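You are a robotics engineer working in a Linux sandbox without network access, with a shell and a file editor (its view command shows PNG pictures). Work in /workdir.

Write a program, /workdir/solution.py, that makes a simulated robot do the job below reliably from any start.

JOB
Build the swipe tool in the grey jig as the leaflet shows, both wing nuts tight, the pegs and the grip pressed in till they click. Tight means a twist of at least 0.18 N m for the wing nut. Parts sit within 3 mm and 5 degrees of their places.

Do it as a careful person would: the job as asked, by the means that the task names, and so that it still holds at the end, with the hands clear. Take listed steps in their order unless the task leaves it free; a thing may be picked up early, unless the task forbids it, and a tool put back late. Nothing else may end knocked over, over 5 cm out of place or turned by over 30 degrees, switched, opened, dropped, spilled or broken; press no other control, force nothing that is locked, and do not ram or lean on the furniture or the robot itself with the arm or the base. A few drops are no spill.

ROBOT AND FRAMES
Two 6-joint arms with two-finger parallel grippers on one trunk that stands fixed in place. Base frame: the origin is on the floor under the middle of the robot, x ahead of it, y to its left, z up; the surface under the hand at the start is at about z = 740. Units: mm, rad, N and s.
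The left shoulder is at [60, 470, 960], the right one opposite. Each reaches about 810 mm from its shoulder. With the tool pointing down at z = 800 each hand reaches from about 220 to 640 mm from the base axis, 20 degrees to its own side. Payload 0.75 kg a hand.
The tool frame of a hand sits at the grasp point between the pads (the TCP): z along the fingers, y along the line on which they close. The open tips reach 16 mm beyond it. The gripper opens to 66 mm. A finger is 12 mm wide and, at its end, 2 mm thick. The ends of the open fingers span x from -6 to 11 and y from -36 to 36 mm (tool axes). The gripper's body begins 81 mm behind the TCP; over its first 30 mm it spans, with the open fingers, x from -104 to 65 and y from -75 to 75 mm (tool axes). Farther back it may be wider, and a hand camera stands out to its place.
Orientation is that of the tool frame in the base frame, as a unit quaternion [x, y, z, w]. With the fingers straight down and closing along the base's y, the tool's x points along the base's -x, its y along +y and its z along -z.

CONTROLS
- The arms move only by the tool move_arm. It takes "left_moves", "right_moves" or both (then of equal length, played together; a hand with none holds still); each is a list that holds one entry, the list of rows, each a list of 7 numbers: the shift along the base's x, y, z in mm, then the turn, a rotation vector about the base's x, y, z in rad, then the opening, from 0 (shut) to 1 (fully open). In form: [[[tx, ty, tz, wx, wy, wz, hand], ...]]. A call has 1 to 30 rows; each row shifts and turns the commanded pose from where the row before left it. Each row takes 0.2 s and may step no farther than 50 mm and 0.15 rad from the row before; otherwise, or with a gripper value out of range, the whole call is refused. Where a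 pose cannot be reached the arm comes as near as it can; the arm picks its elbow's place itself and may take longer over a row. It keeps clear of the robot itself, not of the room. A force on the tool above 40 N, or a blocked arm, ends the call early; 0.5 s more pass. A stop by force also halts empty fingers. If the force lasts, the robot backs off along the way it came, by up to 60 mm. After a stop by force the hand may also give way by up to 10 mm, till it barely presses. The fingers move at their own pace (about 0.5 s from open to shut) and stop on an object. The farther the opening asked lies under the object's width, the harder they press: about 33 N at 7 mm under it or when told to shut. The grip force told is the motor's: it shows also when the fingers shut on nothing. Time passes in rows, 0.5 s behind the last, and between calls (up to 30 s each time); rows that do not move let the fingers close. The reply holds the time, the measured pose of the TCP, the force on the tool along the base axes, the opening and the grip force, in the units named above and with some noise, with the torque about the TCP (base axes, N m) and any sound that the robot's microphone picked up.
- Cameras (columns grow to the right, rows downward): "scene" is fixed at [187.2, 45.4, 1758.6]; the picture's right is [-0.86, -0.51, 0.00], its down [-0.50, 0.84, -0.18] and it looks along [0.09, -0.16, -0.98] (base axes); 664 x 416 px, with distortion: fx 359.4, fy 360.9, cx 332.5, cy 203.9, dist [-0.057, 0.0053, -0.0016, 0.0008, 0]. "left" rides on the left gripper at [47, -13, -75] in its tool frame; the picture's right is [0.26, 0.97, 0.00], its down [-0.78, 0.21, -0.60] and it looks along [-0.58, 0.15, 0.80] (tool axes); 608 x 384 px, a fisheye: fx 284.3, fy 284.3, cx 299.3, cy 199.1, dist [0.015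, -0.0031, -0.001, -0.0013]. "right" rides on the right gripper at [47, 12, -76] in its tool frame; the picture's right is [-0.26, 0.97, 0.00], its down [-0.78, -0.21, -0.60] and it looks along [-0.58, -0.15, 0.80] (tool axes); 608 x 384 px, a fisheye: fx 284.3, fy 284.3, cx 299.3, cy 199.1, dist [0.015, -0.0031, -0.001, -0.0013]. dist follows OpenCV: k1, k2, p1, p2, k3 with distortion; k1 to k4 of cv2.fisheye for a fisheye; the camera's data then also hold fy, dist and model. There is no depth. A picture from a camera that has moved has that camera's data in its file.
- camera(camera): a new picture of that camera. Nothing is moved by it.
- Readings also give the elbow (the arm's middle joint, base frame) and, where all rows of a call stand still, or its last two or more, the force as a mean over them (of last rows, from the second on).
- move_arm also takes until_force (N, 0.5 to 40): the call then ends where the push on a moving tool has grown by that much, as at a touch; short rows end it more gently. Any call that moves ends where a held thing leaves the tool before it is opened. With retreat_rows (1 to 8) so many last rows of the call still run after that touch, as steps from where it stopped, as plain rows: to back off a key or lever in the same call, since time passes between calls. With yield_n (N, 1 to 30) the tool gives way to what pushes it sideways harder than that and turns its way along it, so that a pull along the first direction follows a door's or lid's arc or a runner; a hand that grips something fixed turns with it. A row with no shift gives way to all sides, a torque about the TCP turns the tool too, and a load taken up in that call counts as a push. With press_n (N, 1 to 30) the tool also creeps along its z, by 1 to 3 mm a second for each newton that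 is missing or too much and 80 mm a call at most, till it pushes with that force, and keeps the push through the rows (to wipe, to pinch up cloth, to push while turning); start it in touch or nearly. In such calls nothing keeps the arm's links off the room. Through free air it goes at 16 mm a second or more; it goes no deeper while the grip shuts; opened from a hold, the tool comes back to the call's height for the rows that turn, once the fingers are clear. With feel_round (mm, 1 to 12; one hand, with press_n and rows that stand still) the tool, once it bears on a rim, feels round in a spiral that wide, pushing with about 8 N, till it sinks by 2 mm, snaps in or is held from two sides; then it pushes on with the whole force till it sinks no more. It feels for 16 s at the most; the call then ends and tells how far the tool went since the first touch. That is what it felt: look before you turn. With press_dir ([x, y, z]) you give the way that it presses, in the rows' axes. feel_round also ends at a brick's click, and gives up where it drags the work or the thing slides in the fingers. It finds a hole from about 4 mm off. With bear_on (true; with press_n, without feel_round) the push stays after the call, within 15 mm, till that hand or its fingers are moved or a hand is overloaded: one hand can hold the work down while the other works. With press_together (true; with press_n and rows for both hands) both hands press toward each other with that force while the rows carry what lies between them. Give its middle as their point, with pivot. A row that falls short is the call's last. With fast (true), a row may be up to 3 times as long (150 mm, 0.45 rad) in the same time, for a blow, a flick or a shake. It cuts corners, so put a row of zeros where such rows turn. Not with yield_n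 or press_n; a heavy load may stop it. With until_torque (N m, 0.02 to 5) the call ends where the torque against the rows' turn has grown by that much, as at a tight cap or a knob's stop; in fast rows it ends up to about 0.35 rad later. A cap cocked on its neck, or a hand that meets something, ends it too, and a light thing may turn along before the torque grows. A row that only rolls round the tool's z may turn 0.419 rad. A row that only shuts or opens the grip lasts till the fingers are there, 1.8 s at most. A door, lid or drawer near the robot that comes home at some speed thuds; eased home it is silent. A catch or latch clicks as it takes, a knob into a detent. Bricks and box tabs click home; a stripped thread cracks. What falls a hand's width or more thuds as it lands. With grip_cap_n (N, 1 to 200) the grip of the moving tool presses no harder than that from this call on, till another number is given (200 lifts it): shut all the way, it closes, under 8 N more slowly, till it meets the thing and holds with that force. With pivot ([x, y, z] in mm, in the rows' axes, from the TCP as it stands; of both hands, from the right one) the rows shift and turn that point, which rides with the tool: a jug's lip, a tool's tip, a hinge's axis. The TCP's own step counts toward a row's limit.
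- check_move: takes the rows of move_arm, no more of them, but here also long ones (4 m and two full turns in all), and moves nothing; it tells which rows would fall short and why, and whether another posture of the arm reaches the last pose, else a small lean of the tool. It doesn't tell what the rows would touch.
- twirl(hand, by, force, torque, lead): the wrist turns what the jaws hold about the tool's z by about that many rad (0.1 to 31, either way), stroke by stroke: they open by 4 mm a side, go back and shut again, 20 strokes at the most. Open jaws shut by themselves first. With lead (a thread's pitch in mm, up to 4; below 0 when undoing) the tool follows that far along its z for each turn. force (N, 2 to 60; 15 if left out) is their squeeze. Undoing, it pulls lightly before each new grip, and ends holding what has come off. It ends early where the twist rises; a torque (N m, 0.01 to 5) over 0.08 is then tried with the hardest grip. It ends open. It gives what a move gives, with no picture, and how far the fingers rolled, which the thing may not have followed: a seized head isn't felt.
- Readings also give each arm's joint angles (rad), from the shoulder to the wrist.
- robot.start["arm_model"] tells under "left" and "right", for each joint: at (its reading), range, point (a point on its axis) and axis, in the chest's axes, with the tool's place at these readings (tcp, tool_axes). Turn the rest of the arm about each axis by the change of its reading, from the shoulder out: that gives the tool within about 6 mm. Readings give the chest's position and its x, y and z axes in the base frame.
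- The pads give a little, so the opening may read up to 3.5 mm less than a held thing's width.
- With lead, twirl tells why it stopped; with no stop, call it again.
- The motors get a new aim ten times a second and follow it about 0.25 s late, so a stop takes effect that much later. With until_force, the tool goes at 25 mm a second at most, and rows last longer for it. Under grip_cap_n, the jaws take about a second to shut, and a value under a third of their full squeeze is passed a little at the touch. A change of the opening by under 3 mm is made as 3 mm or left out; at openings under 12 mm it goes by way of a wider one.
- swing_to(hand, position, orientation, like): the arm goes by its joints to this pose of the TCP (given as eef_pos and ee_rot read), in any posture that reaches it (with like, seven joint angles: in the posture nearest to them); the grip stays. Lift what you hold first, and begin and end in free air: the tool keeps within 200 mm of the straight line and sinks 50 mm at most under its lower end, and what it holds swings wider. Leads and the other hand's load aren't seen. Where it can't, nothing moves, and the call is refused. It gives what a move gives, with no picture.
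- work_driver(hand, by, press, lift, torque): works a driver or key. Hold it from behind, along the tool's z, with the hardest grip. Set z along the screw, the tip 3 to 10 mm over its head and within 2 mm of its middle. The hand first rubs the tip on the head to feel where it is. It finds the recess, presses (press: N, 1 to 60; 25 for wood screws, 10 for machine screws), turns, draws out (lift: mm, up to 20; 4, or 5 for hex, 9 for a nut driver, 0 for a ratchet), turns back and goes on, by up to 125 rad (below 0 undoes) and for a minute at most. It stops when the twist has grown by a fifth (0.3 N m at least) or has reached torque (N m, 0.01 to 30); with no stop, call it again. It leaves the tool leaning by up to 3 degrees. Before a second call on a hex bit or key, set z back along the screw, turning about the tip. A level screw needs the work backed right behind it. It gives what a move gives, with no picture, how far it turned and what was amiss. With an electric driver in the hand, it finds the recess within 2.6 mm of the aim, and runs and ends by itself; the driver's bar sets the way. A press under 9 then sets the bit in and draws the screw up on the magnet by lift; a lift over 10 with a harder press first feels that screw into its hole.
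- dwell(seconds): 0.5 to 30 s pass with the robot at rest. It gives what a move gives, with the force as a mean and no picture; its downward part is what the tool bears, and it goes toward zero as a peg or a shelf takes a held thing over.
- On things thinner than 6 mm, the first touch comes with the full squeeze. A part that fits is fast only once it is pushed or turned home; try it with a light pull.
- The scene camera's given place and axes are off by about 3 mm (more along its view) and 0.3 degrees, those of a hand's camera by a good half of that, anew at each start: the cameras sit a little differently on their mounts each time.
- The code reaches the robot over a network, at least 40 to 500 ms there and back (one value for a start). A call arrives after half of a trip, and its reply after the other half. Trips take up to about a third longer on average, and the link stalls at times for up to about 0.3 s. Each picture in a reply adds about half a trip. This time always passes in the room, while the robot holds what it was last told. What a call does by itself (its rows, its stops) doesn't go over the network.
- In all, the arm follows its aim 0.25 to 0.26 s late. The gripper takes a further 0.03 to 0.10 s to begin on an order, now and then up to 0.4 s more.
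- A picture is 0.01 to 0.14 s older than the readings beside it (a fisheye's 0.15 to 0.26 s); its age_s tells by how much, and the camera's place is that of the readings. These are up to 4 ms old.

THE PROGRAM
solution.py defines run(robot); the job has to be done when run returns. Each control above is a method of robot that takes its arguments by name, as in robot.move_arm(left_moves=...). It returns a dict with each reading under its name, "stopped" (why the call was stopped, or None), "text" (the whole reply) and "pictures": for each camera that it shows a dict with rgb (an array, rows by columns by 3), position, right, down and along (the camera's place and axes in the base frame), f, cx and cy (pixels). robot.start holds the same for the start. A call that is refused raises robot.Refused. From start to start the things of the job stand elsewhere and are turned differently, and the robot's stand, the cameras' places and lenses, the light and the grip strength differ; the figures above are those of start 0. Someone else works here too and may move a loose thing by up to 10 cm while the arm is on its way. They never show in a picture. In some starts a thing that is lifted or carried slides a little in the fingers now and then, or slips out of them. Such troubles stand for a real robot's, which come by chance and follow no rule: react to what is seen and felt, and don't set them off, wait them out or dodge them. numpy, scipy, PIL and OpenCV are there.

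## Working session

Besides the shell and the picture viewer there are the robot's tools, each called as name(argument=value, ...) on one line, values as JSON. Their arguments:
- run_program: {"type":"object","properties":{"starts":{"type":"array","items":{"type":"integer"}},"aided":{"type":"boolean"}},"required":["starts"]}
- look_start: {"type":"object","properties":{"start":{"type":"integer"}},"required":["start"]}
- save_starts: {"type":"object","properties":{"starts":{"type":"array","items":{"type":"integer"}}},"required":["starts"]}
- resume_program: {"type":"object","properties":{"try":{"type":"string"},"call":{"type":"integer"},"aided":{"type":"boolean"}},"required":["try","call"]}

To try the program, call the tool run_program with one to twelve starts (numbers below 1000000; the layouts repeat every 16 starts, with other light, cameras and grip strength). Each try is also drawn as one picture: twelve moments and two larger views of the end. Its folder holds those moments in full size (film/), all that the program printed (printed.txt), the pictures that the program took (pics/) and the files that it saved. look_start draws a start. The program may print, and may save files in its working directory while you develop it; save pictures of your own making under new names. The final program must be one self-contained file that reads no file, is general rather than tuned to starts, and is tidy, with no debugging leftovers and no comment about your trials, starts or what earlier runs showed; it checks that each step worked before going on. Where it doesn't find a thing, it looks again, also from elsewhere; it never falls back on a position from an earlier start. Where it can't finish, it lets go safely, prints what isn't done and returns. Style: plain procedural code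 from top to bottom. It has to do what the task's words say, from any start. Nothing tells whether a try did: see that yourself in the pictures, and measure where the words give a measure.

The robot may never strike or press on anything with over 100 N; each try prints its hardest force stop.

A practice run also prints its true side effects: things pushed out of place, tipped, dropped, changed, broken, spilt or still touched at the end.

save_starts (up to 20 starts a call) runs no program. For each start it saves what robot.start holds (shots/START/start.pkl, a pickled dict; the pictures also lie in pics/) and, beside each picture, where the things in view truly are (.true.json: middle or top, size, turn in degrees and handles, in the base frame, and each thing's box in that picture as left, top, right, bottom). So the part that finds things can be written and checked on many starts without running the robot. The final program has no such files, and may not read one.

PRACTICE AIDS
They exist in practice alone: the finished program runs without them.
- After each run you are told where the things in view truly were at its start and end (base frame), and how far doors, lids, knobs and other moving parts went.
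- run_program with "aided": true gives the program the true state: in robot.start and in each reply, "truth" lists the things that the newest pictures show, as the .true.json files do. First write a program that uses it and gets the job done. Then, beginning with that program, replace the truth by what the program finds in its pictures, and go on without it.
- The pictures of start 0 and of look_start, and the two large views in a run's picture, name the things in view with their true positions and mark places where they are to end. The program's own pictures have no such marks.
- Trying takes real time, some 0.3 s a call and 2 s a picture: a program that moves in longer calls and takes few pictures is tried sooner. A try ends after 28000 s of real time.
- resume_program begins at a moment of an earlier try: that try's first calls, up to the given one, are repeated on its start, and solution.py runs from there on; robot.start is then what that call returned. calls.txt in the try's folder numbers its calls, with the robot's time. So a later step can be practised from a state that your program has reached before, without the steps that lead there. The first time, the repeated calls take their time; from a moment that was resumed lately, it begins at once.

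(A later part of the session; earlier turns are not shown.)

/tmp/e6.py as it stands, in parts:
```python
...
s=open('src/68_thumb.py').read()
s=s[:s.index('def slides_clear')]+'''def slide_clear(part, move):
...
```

View /tmp/m.png

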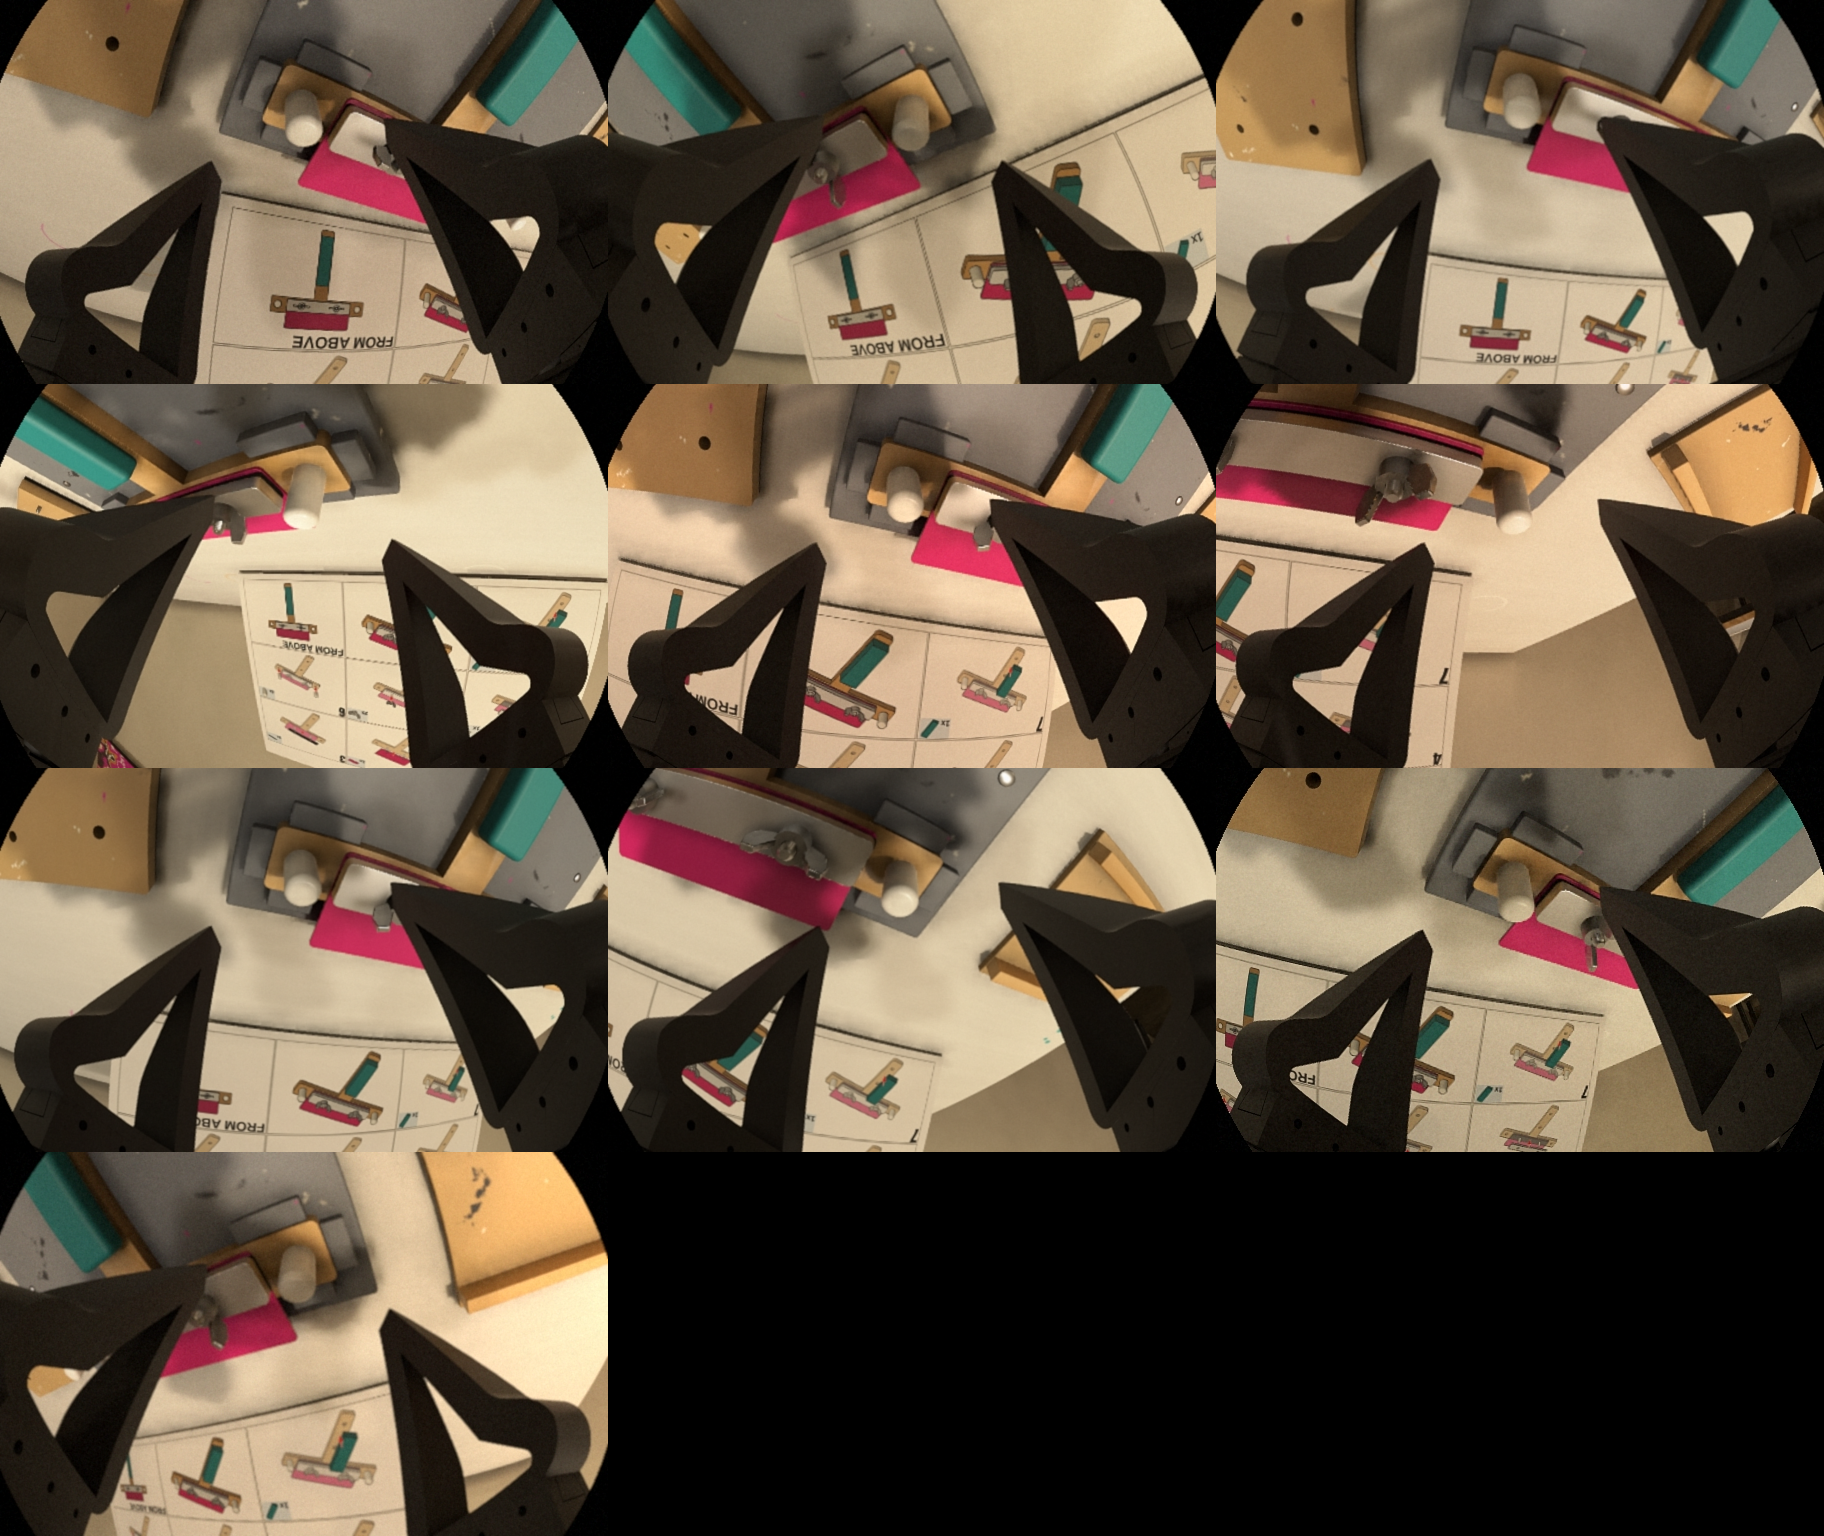

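run_program(starts=[3024,3027,3032,3035,3039])

```text
start 3024: the program ran to its end; ended at 2954 s after 1332 calls; force stops 0; side effects: none; picture: runs/059_start3024/film.png
truly, at the start (base frame, mm): swipe sheet middle [378.0, 221.0, 761.0], turned 2.0 degrees; rubber strip middle [380.0, 162.0, 761.0], turned 2.0 degrees; clamp bar middle [383.0, 109.0, 763.0], turned 2.0 degrees; wing nut middle [328.0, -292.0, 761.0], turned -179.0 degrees; wing nut middle [277.0, -307.0, 747.0], turned -32.0 degrees; guide peg middle [307.0, -197.0, 751.0], turned -95.0 degrees; guide peg middle [430.0, -197.0, 751.0], turned -105.0 degrees; teal grip middle [343.0, -409.0, 751.0], turned 0.0 degrees; strip rest middle [380.0, 172.0, 750.0], turned -88.0 degrees; parts block middle [390.0, -290.0, 750.0], turned -90.0 degrees; swipe paddle middle [378.0, -75.0, 768.0], turned -90.0 degrees; leaflet middle [719.0, -195.0, 873.0], turned -90.0 degrees
truly, at the end (base frame, mm): swipe sheet middle [460.0, -75.0, 762.0], turned -90.0 degrees; rubber strip middle [444.0, -75.0, 764.0], turned -90.0 degrees; clamp bar middle [444.0, -75.0, 769.0], turned -90.0 degrees; wing nut middle [445.0, -111.0, 781.0], turned 115.0 degrees; wing nut middle [445.0, -39.0, 781.0], turned 141.0 degrees; guide peg middle [445.0, 7.0, 769.0], turned 68.0 degrees; guide peg middle [445.0, -157.0, 769.0], turned -73.0 degrees; teal grip middle [355.0, -75.0, 764.0], turned -90.0 degrees; parts block middle [390.0, -290.0, 750.0], turned -90.0 degrees; teal t-shirt middle [404.0, -720.0, 770.0], its own corners (two of the hem, then the upper outer ends) [[326.0, -699.0, 742.0], [393.0, -749.0, 745.0], [391.0, -806.0, 741.0], [349.0, -631.0, 741.0]], the middle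 of its top edge [502.0, -745.0, 749.0], 17% lying open; strip rest middle [380.0, 171.0, 750.0], turned -88.0 degrees; swipe paddle middle [377.0, -75.0, 768.0], turned -90.0 degrees
The swipe tool is built.

start 3027: the program ran to its end; ended at 2902 s after 1389 calls; force stops 0; side effects: none; picture: runs/059_start3027/film.png
truly, at the start (base frame, mm): swipe sheet middle [483.0, 240.0, 761.0], turned 4.0 degrees; rubber strip middle [488.0, 180.0, 761.0], turned 4.0 degrees; clamp bar middle [492.0, 127.0, 763.0], turned 4.0 degrees; wing nut middle [322.0, -236.0, 747.0], turned -84.0 degrees; wing nut middle [425.0, -373.0, 747.0], turned -155.0 degrees; guide peg middle [597.0, -205.0, 747.0], turned -14.0 degrees; guide peg middle [296.0, -293.0, 747.0], turned -52.0 degrees; teal grip middle [293.0, -75.0, 751.0], turned 165.0 degrees; parts block middle [440.0, -240.0, 750.0], turned -90.0 degrees; swipe paddle middle [428.0, -25.0, 768.0], turned -90.0 degrees; strip rest middle [487.0, 190.0, 750.0], turned -86.0 degrees; leaflet middle [704.0, 46.0, 873.0], turned -87.0 degrees
truly, at the end (base frame, mm): swipe sheet middle [510.0, -26.0, 762.0], turned -90.0 degrees; rubber strip middle [494.0, -25.0, 764.0], turned -90.0 degrees; clamp bar middle [494.0, -25.0, 769.0], turned -89.0 degrees; wing nut middle [495.0, -61.0, 781.0], turned -58.0 degrees; wing nut middle [495.0, 11.0, 781.0], turned -14.0 degrees; guide peg middle [495.0, -107.0, 769.0], turned -72.0 degrees; guide peg middle [495.0, 57.0, 769.0], turned -174.0 degrees; teal grip middle [405.0, -25.0, 764.0], turned -90.0 degrees; teal t-shirt middle [453.0, -670.0, 770.0], its own corners (two of the hem, then the upper outer ends) [[376.0, -649.0, 742.0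], [442.0, -699.0, 745.0], [441.0, -756.0, 741.0], [398.0, -581.0, 741.0]], the middle of its top edge [552.0, -695.0, 749.0], 17% lying open; parts block middle [440.0, -240.0, 750.0], turned -90.0 degrees; strip rest middle [487.0, 190.0, 750.0], turned -86.0 degrees
Trying again: stopped in row 10 (right hand): the held thing left the tool.
Trying again: the wing nut has slid in the fingers.
The swipe tool is built.

start 3032: the program ran to its end; ended at 3311 s after 1644 calls; force stops 0; side effects: none; picture: runs/059_start3032/film.png
truly, at the start (base frame, mm): swipe sheet middle [331.0, 191.0, 761.0], turned 4.0 degrees; rubber strip middle [336.0, 132.0, 761.0], turned 4.0 degrees; clamp bar middle [340.0, 79.0, 763.0], turned 4.0 degrees; wing nut middle [297.0, -138.0, 747.0], turned -91.0 degrees; wing nut middle [552.0, -272.0, 747.0], turned 131.0 degrees; guide peg middle [526.0, -394.0, 747.0], turned 161.0 degrees; guide peg middle [308.0, -335.0, 747.0], turned 30.0 degrees; teal grip middle [555.0, -11.0, 750.0], turned 10.0 degrees; strip rest middle [335.0, 142.0, 750.0], turned -86.0 degrees; swipe paddle middle [428.0, -75.0, 768.0], turned -90.0 degrees; parts block middle [439.0, -298.0, 750.0], turned -94.0 degrees
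truly, at the end (base frame, mm): swipe sheet middle [511.0, -75.0, 762.0], turned -90.0 degrees; rubber strip middle [495.0, -74.0, 764.0], turned 91.0 degrees; clamp bar middle [494.0, -76.0, 769.0], turned 90.0 degrees; wing nut middle [495.0, -39.0, 781.0], turned 102.0 degrees; wing nut middle [495.0, -111.0, 781.0], turned 106.0 degrees; guide peg middle [495.0, 7.0, 769.0], turned -44.0 degrees; guide peg middle [495.0, -157.0, 769.0], turned -92.0 degrees; teal grip middle [405.0, -75.0, 764.0], turned -90.0 degrees; parts block middle [439.0, -298.0, 750.0], turned -94.0 degrees; teal t-shirt middle [454.0, -720.0, 770.0], its own corners (two of the hem, then the upper outer ends) [[376.0, -699.0, 742.0], [443.0, -749.0, 745.0], [441.0, -806.0, 741.0], [399.0, -631.0, 741.0]], the middle of its top edge [552.0, -745.0, 749.0], 17% lying open; strip rest middle [335.0, 142.0, 750.0], turned -86.0 degrees
Trying again: the wing nut has slid in the fingers.
Trying again: the peg has slid in the fingers.
The swipe tool is built.

start 3035: the program ran to its end; ended at 3214 s after 1538 calls; force stops 0; side effects: none; picture: runs/059_start3035/film.png
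truly, at the start (base frame, mm): swipe sheet middle [450.0, 316.0, 761.0], turned 14.0 degrees; rubber strip middle [465.0, 258.0, 761.0], turned 14.0 degrees; clamp bar middle [478.0, 206.0, 763.0], turned 14.0 degrees; wing nut middle [633.0, -50.0, 747.0], turned 141.0 degrees; wing nut middle [335.0, -67.0, 747.0], turned 7.0 degrees; guide peg middle [577.0, -292.0, 747.0], turned 63.0 degrees; guide peg middle [405.0, -315.0, 747.0], turned 101.0 degrees; teal grip middle [445.0, -299.0, 753.0], turned -2.0 degrees; strip rest middle [462.0, 268.0, 750.0], turned -76.0 degrees; swipe paddle middle [478.0, 25.0, 768.0], turned -90.0 degrees; parts block middle [490.0, -190.0, 750.0], turned -90.0 degrees
truly, at the end (base frame, mm): swipe sheet middle [561.0, 25.0, 762.0], turned -90.0 degrees; clamp bar middle [544.0, 25.0, 769.0], turned -90.0 degrees; wing nut middle [545.0, -11.0, 781.0], turned 29.0 degrees; wing nut middle [545.0, 61.0, 781.0], turned -137.0 degrees; guide peg middle [545.0, -57.0, 769.0], turned -115.0 degrees; guide peg middle [545.0, 107.0, 769.0], turned 126.0 degrees; teal grip middle [455.0, 25.0, 764.0], turned 90.0 degrees; teal t-shirt middle [503.0, -620.0, 770.0], its own corners (two of the hem, then the upper outer ends) [[426.0, -599.0, 742.0], [492.0, -649.0, 745.0], [491.0, -706.0, 741.0], [448.0, -531.0, 741.0]], the middle of its top edge [602.0, -645.0, 749.0], 17% lying open; strip rest middle [462.0, 267.0, 750.0], turned -76.0 degrees; parts block middle [490.0, -190.0, 750.0], turned -90.0 degrees
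Trying again: stopped in row 2 (left hand): the held thing left the tool.
Trying again: stopped in row 1 (left hand): the held thing left the tool.
Trying again: the peg is not where it was.
The swipe tool is built.

start 3039: the program ran to its end; ended at 2754 s after 1402 calls; force stops 0; side effects: none; picture: runs/059_start3039/film.png
truly, at the start (base frame, mm): swipe sheet middle [408.0, 274.0, 761.0], turned -1.0 degrees; rubber strip middle [407.0, 214.0, 761.0], turned -1.0 degrees; clamp bar middle [406.0, 161.0, 763.0], turned -1.0 degrees; wing nut middle [505.0, -312.0, 761.0], turned -144.0 degrees; wing nut middle [590.0, -98.0, 747.0], turned -122.0 degrees; guide peg middle [572.0, -287.0, 747.0], turned -151.0 degrees; guide peg middle [559.0, -214.0, 747.0], turned -9.0 degrees; teal grip middle [298.0, -257.0, 754.0], turned 49.0 degrees; parts block middle [416.0, -259.0, 750.0], turned -88.0 degrees; strip rest middle [407.0, 224.0, 750.0], turned -91.0 degrees; swipe paddle middle [428.0, -25.0, 768.0], turned -90.0 degrees; leaflet middle [721.0, 36.0, 873.0], turned -90.0 degrees
truly, at the end (base frame, mm): swipe sheet middle [510.0, -25.0, 762.0], turned -90.0 degrees; rubber strip middle [494.0, -25.0, 764.0], turned -90.0 degrees; clamp bar middle [494.0, -25.0, 769.0], turned -90.0 degrees; wing nut middle [495.0, 11.0, 781.0], turned -77.0 degrees; wing nut middle [495.0, -61.0, 781.0], turned 104.0 degrees; guide peg middle [495.0, 56.0, 769.0], turned 99.0 degrees; guide peg middle [495.0, -108.0, 770.0], turned -76.0 degrees; teal grip middle [405.0, -25.0, 764.0], turned -90.0 degrees; parts block middle [413.0, -258.0, 750.0], turned -88.0 degrees; teal t-shirt middle [453.0, -670.0, 770.0], its own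 corners (two of the hem, then the upper outer ends) [[376.0, -649.0, 742.0], [442.0, -699.0, 745.0], [441.0, -756.0, 741.0], [398.0, -581.0, 741.0]], the middle of its top edge [552.0, -695.0, 749.0], 17% lying open; strip rest middle [407.0, 224.0, 750.0], turned -91.0 degrees
Trying again: the fingers have not got the wing nut properly.
Trying again: the peg has slid in the fingers.
The swipe tool is built.
```

```bash
cd /workdir/runs; python3 - <<'E'
import cv2,glob,numpy as np
ims=[]
for r in sorted(glob.glob('059_*')):
    p=sorted(glob.glob(r+'/pics/*.png'),key=lambda s:int(s.split('/')[-1].split('_')[0]))
    ims+= [cv2.imread(p[-5]),cv2.imread(p[-1]),cv2.imread(sorted(glob.glob(r+'/film/*'))[-1])]
ims=[cv2.resize(i,(608,384)) for i in ims]
cv2.imwrite('/tmp/m.png',np.vstack([np.hstack(ims[k:k+3]) for k in range(0,15,3)]))
E
cd /workdir; cmp solution.py runs/059_start3039/solution.py && cmp solution.py runs/058_start3001/solution.py && echo same; sed -n 1,30p solution.py; grep -n "open(\|truth\|pickle\|print(" solution.py; grep -v "# DBG" dev/src/80_nut.py;  grep -v "# DBG" dev/src/75_insert.py
```

```text
same
"""Builds the swipe tool in its jig: sheet, rubber strip, clamp bar, wing nuts, pegs, grip.

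The jig serves as a calibration target: every hand-camera picture of it refines the arms' joint
offsets, so that all poses here are true poses in the base frame (mm, rad). Parts are located by
fitting their edges to the pictures.
"""
from contextlib import suppress
from functools import lru_cache

import cv2
import numpy as np
from scipy.spatial import ConvexHull
from scipy.spatial.transform import Rotation

X, Y, Z = np.eye(3)
DOWN = np.diag([-1.0, 1.0, -1.0])
TABLE = 740.0


class Record:
    def __init__(self, **fields):
        vars(self).update(fields)


class Failed(Exception):
    """A step did not work."""


world = Record(dice=np.random.default_rng(0))

2124:            print(f"Trying again: {trouble}.")
2141:        print("The swipe tool is built.")
2144:        print(f"Given up: {trouble}. Not done: {', '.join(undone)}.")
2150:        print(f"The hands may not be clear: {trouble}.")
# ---------------------------------------------------------------- tightening a wing nut

FORK_WIDE, FORK, FORK_NARROW = 24.5, 21.0, 17.8
FORK_LEAD, FORK_POINT = 44.0, FINGERTIP + Z
SNUG, TIGHT = 0.21, 0.38


def on_stud(seat, level, yaw=0):
    return paddle_pose() @ shift(*seat.place[:2, 3], level) @ spin(Z, yaw)


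def fork_pose(R):
    """Tool pose of orientation R that has the half-open fingers like a fork astride a nut at the origin.
    A leaning fork sits lower and farther on, so that both fingers still meet the wings."""
    slant = R[:, 2] * (1, 1, 0)
    point = slant * (4.7 + 3.2 * (R[:, 0] @ unit(slant)) ** 2) + (9 - 4.3 * np.linalg.norm(slant)) * Z
    return pose(R, point - R @ FORK_POINT)


def orbits(part, seat):
    """For each arm and slant: fork poses all round the hand's own axis, and how far the wrist can roll on from each."""
    found, things = [], obstacles(part)
    for arm in world.arms:
        heading = outward(arm, middle(part)) - bearing(paddle_pose()[:, 0])
        for lean, aside in [(0, 0)] + [(lean, aside) for lean in range(4, 37, 4) for aside in (-30, 0, 30)]:
            grasps = np.array([fork_pose(facing(heading + aside, lean) @ roll[:3, :3]) for roll in spins(5)])
            tools = paddle_pose() @ raised(seat.place, 4) @ grasps
            angles, fine = angles_for(arm, tools), ease(arm, tools, FORK, things) > 1.5
            onward = fine & np.roll(fine, -1) & (abs(angles - np.roll(angles, -1, 0)).max(1) < 0.3)
            found.append(Record(arm=arm, grasps=grasps, cost=2 * lean + 150 * max(0.9 - angles[:, 2].mean(), 0) ** 2,
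                                spans=5 * np.array([np.r_[np.roll(onward, -k), False].argmin() for k in range(72)])))
    return found


def plan_stroke(part, options, wanted):
    """The cheapest stroke that turns the nut about as far as wanted. The lead is the angle between the closing line
    and the wings: the fingers come down between the wings, and meet them when the lead has shrunk."""
    best = Record(worth=-np.inf)
    for option in options:
        leads = (bearing(option.grasps[:, :2, 1].T) - bearing((inv(paddle_pose()) @ part.pose)[:, 1])) % 180
        progress = np.minimum(option.spans + FORK_LEAD - leads, wanted)
        worth = 80 * progress / wanted - option.cost - 0.3 * abs(leads - 85) - 25 * (option.arm is not part.seen_by)
        worth[(abs(leads - 90) > 25) | (progress < 40)] = -np.inf
        k = worth.argmax()
        if worth[k] > best.worth:
            idle = leads[k] - FORK_LEAD
            best = Record(worth=worth[k], arm=option.arm, grasp=option.grasps[k], idle=idle, span=idle + progress[k])
    if best.worth == -np.inf:
        raise Failed("no hand can turn the wing nut any farther")
    return best


def steer(arm, movers, gain, target, roll=0.0, onward=0.0):
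    """Rolls the wrist, while the given joints draw the fork to a target that moves onward; returns the miss."""
    T, aim, count = tool(arm), nominal_angles(arm, arm.command), len(movers)
    here = apply(T, FORK_POINT)
    wanted = gain * (target - here) + onward + here - apply(T @ spin(Z, roll), FORK_POINT)
    aim[movers] += np.linalg.solve(jacobian(arm, here)[:count, movers], wanted[:count])
    aim[5] += np.radians(roll)
    send(arm, [nominal_pose(arm, aim)] * 3)
    return apply(tool(arm), FORK_POINT) - target - onward


def set_fork(arm, T):
    """Brings the fork down to T; returns the miss. The shoulder is left to its friction, which keeps the height."""
    set_fingers(arm, FORK_WIDE)
    travel(arm, raised(T, 28))
    drive(arm, line(arm, tool(arm), raised(T, 16), 5), learn=False)
    for step in range(7):
        miss = steer(arm, [1, 3, 4], 0.6, apply(T, FORK_POINT))
        if miss[2] < 1.2 or step > 1 and miss[2] > 6:
            break
    arm.opening = FORK
    send(arm, [nominal_pose(arm, nominal_angles(arm, arm.command) - arm.play * (0, 0.5, 0, 0, 0, 0))])
    return miss


def turn_nut(part, seat, stroke, snug):
    """One stroke, cut short when the nut is tight or the fork strays or slips; returns the highest torque and the
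    nut's expected turn."""
    def target(roll):
        return apply(base @ fork_pose(stroke.grasp[:3, :3] @ turn(Z, roll)), FORK_POINT)

    arm, base, turned, torque, peak = stroke.arm, on_stud(seat, height(part, seat)), 0, 0, 0
    miss = set_fork(arm, base @ stroke.grasp)
    with suppress(Failed):
        while turned < stroke.span and np.linalg.norm(miss) < 7 and (peak < 0.25 or peak - 0.13 < torque < TIGHT):
            arm.opening, step = (FORK_NARROW, 8) if snug or peak > SNUG else (FORK, 20)
            step = min(max(step, min(stroke.idle - 10 - turned, 20)), stroke.span - turned)
            miss = steer(arm, [3, 4], 0.4, target(turned), step, target(turned + step) - target(turned))
            turned, torque = turned + step, -np.array(world.reply[arm.name + "_torque"]) @ tool(arm)[:3, 2]
            peak = max(peak, torque)
    set_fingers(arm, FORK + 8)
    send(arm, [arm.command @ spin(Z, -15)])
    drive(arm, line(arm, tool(arm), tool(arm) @ shift(0, 0, -30), 10), learn=False)
    part.seen_by = arm
    return peak, max(turned - stroke.idle, 0)


def see_nut(part, seat, turned):
    """Finds how the nut stands after a turn by about so much; returns how far it has truly turned."""
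    def yaw(T):
        return bearing((inv(paddle_pose()) @ T)[:, 0])

    before, level = yaw(part.pose), height(part, seat)
    unsettle_paddle()
    set_fingers(part.seen_by, 50)
    view = look(part.seen_by)
    guesses = [on_stud(seat, level - turned / 360, before - turned + more) for more in range(-36, 73, 4)]
    found = max((judge([view], NUT, fit([view], NUT, T, doubt(T, 0.5, 0.5, 0.3, 5))) for T in guesses),
                key=lambda found: found.merit)
    part.pose = found.pose
    if found.match < 0.14 and not (locate(part, part.seen_by) and engaged(part, seat)):
        raise Failed("the wing nut is not to be seen on its stud")
    turned, seen = turned + wrap(before - yaw(part.pose) - turned, 180), height(part, seat)
    part.pose = on_stud(seat, max(0.7 * (level - turned / 360) + 0.3 * seen, seat.place[2, 3]), yaw(part.pose))
    return turned


def tighten(part, seat):
    """Turns the nut stroke by stroke, until it is down on the bar and has stood the torque."""
    def is_down():
        return height(part, seat) < seat.place[2, 3] + 0.8

    options, best, stalls = orbits(part, seat), SNUG * is_down(), 0
    for _ in range(40):
        torque, turned = turn_nut(part, seat, plan_stroke(part, options, 70 if best >= SNUG else 270), best >= SNUG)
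        stalls = stalls + 1 if abs(see_nut(part, seat, turned)) < 15 else 0
        best = max(torque, best * (stalls > 0)) * is_down()
        if best >= TIGHT - 0.02 * min(stalls, 2):
            part.fast = True
            return
    raise Failed("the wing nut does not get tight")
# ---------------------------------------------------------------- getting a part into its seat

NUDGES = ((0, 0), (0, 0), (0.8, 0), (-0.8, 0), (0, 0.7), (0, -0.7), (0, 0), (1.6, 0), (-1.6, 0))


def push(arm, part, seat, drag=np.zeros(3)):
    """Presses the part down, ever harder, unless it stands on a rim; then takes most of the load off.
    Drag: how far to draw it sideways meanwhile. Tells whether the part has gone into its holes."""
    def moved():
        return apply(tool(arm), origin) - start

    def entered():
        return level + moved()[2] < seat.entry - 1.5

    base, level, start, fix, hardest = arm.command, height(part, seat), where(part)[:3, 3], np.zeros(3), 0
    origin, give = apply(inv(tool(arm)), start), jacobian(arm, apply(tool(arm), PAD))[2] / JOINT_STIFFNESS
    with suppress(Failed):
        for force in range(4, 41, 4):
            aside = drag * min(force / 16, 1)
            send(arm, [nominal_pose(arm, nominal_angles(arm, shift(*fix + aside) @ base) - force * give)] * 2)
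            fix = np.r_[np.clip(fix - 0.4 * (moved() - aside), -2, 2)[:2], moved()[2]]
            felt = world.reply[arm.name + "_wrist_force"]
            load, hardest = np.linalg.norm(felt), max(hardest, felt[2])
            done = force >= 20 and load > 22 and "snap" in world.heard
            if done or force >= 16 and not entered() or hardest > 30 or load > 37:
                break
    inside = entered()
    if inside:
        part.pose, part.fast = paddle_pose() @ seat.place, part.fast or hardest > 25 and not arm.held
        part.in_hand = inv(tool(arm)) @ part.pose
    arm.way = np.zeros(6)
    send(arm, [nominal_pose(arm, arm.reading + trailing(arm, arm.reading) - 3 * give)] * 2)
    return inside


def line_up(arm, seat, nudge):
    """Brings the held part to just above its seat, on the shoulder's arc through it.
    The nudge counts along and across the camera's view."""
    def over(room):
        return paddle_pose() @ raised(goal, seat.entry + room - seat.release) @ inv(part.in_hand)

    part, goal = arm.held, inv(paddle_pose()) @ best_place(arm, paddle_pose() @ seat.goals)
    travel(arm, over(20))
    see_in_hand(arm)
    tip = apply(part.in_hand, (0, 0, -seat.entry * seat.snaps))
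    land(arm, over(6), tip, 1, tries=3)
    see_in_hand(arm)
    if part.slid and not part.kind.long:
        raise Failed(f"the {part.kind.name} has slid in the fingers")
    sight = bearing((where(part) - tool(arm) @ lens_in_hand(arm))[:3, 3])
    poise(arm, shift(*turn(Z, sight) @ (*nudge, 0)) @ over(0), tip, 0.6 if seat.snaps else 0.4)


def slips_on(arm, seat):
    """Lowers the held part down its studs, unless it stands on their tops."""
    part = arm.held
    if not feel_down(arm, height(part, seat) - seat.entry + 3):
        return False
    sink(arm, 2)
    see_in_hand(arm)
    if height(part, seat) > seat.entry - 3:
        return False
    sink(arm, max(height(part, seat) - seat.release, 0) + 1)
    return True


def presses_in(arm, seat):
    feel_down(arm, height(arm.held, seat) - seat.entry + 1.5)
    return height(arm.held, seat) < seat.entry + 1.2 and push(arm, arm.held, seat)


def insert(arm, seat):
    """Lowers the held part onto its studs or presses it into its holes, and lets go."""
    for nudge in NUDGES:
        line_up(arm, seat, nudge)
        if presses_in(arm, seat) if seat.snaps else slips_on(arm, seat):
            return let_go(arm)
        back_out(arm, 20)
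    raise Failed(f"the {seat.name} does not go in")


def press_again(part, seat):
    """Presses a part that is in its holes home with the shut fingertips, drawing its top over its pins."""
    places = shift(*apply(part.pose, part.kind.points.max(0) * Z))[None]
    move = cheapest(either_hand(part, places, THUMB_WAYS, 30) + THUMB_WAYS.costs, places, THUMB_WAYS)
    set_thumb(part, move)
    push(move.arm, part, seat, (apply(part.pose, -4 * Z) - move.place[:3, 3]) * (1, 1, 0))
    back_out(move.arm)
```

View /tmp/m.png

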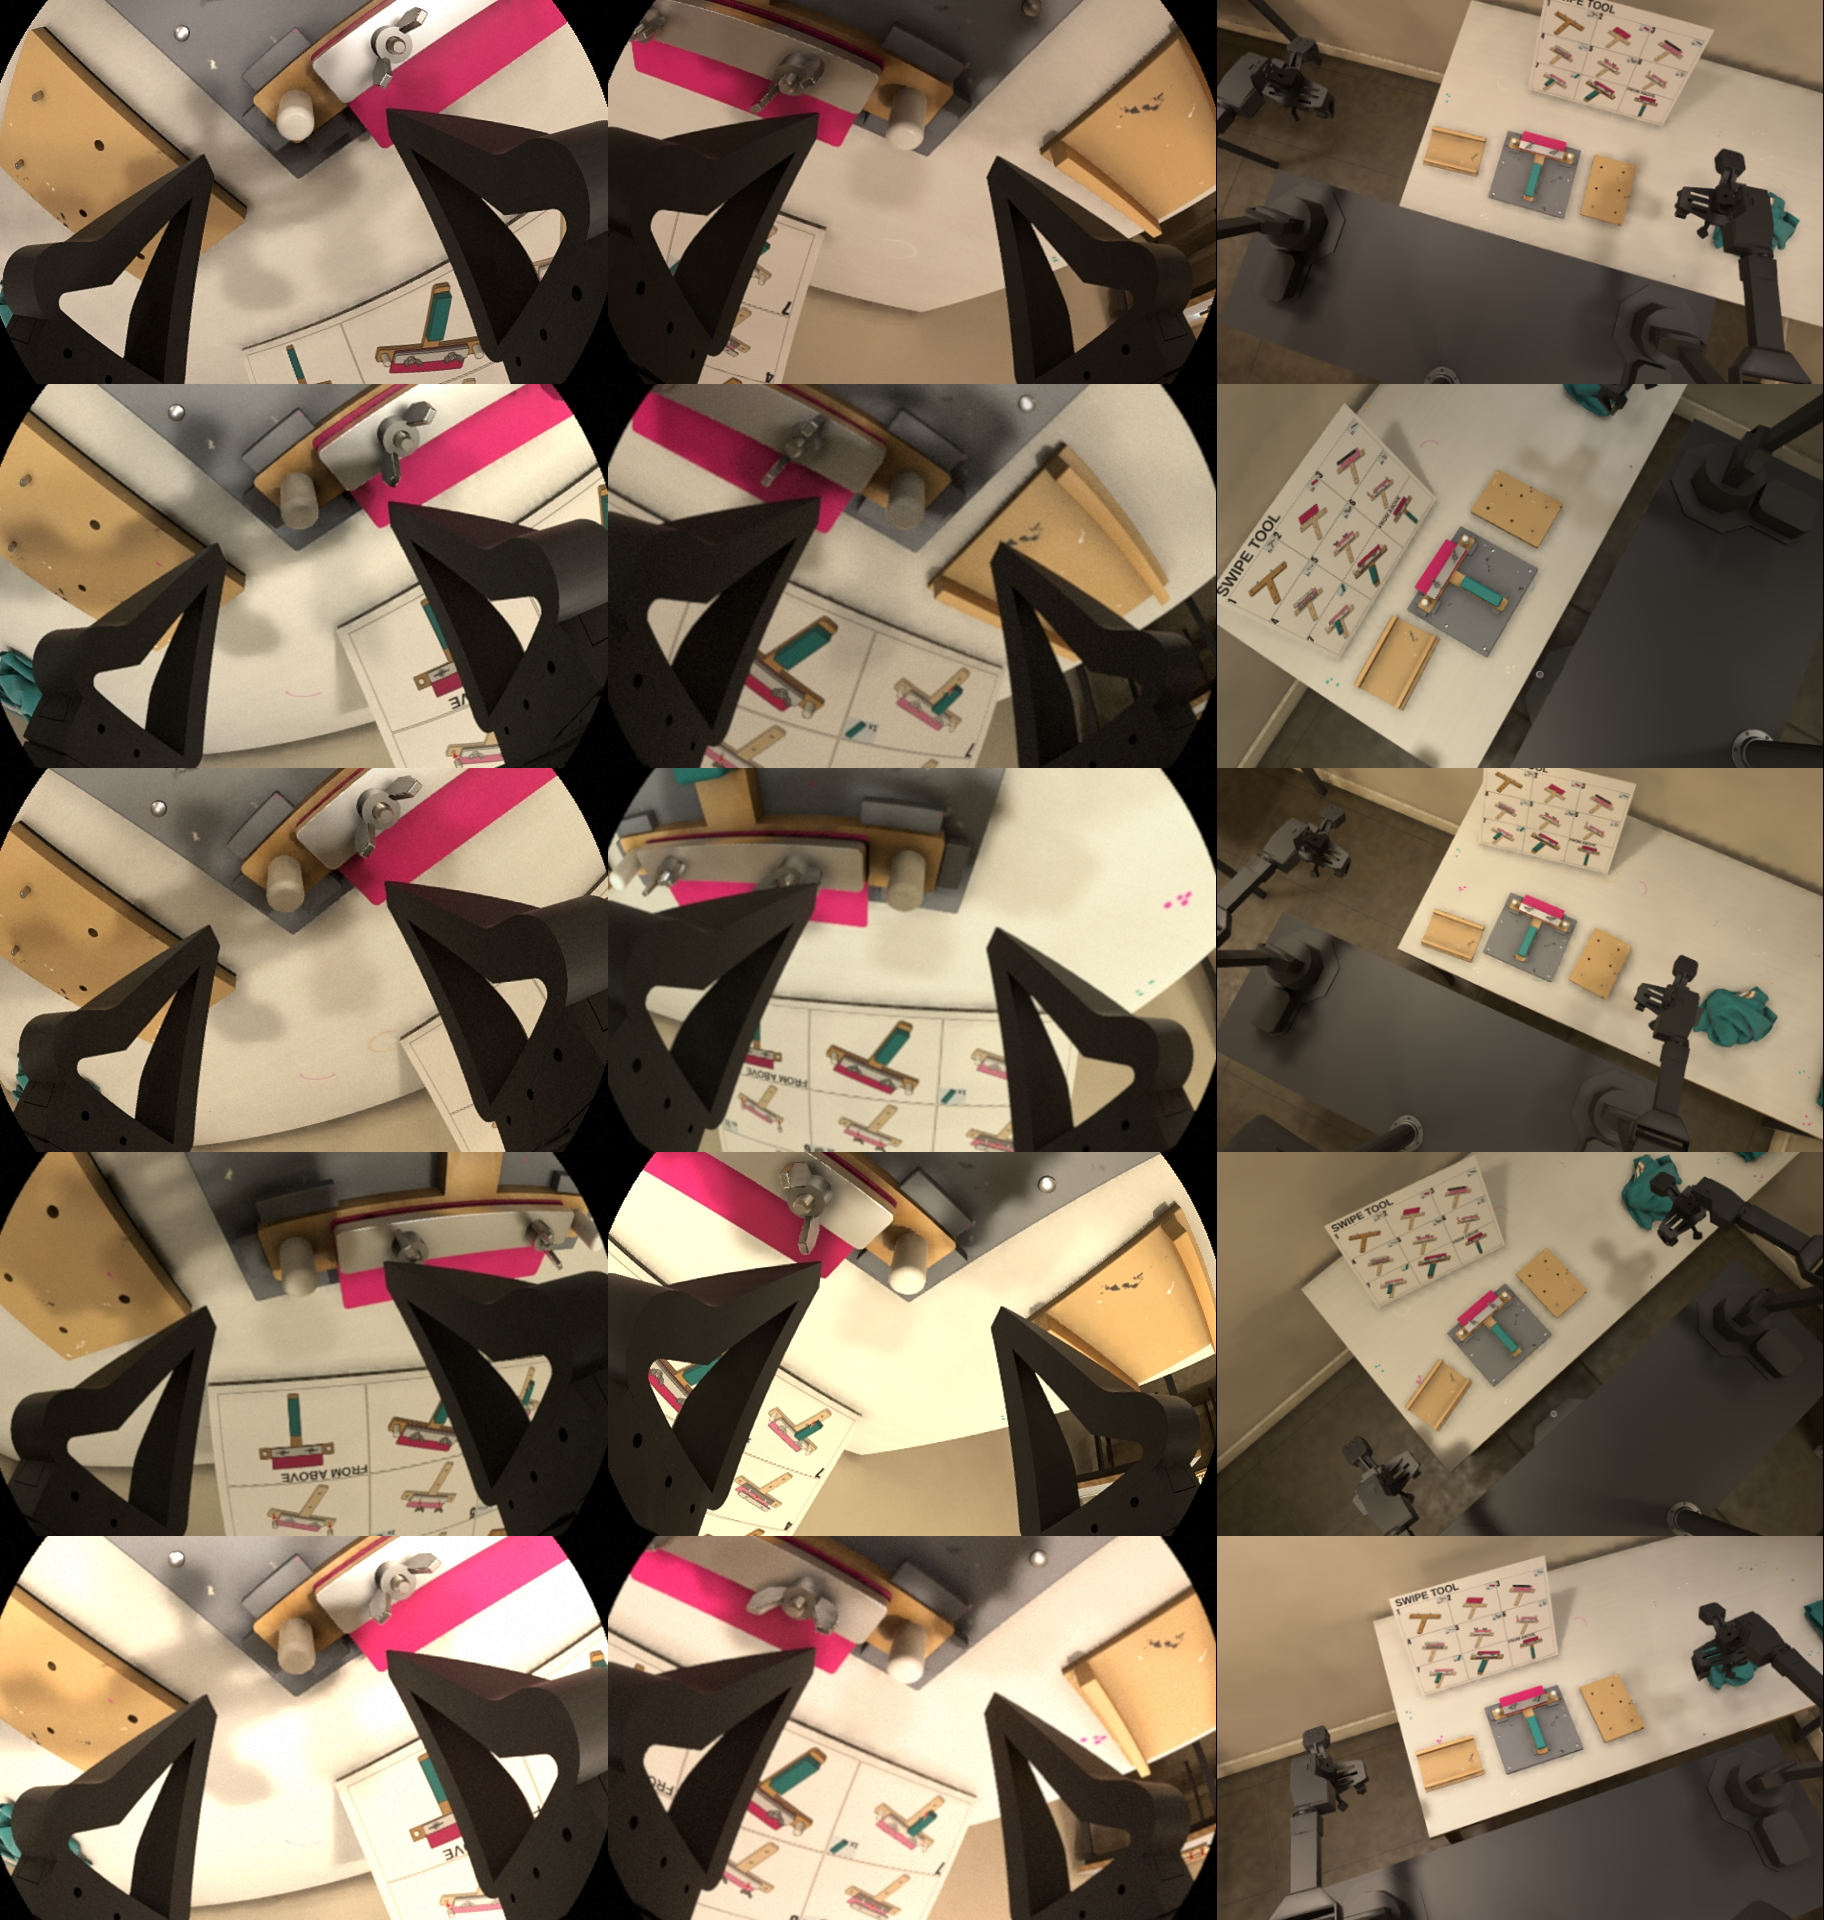

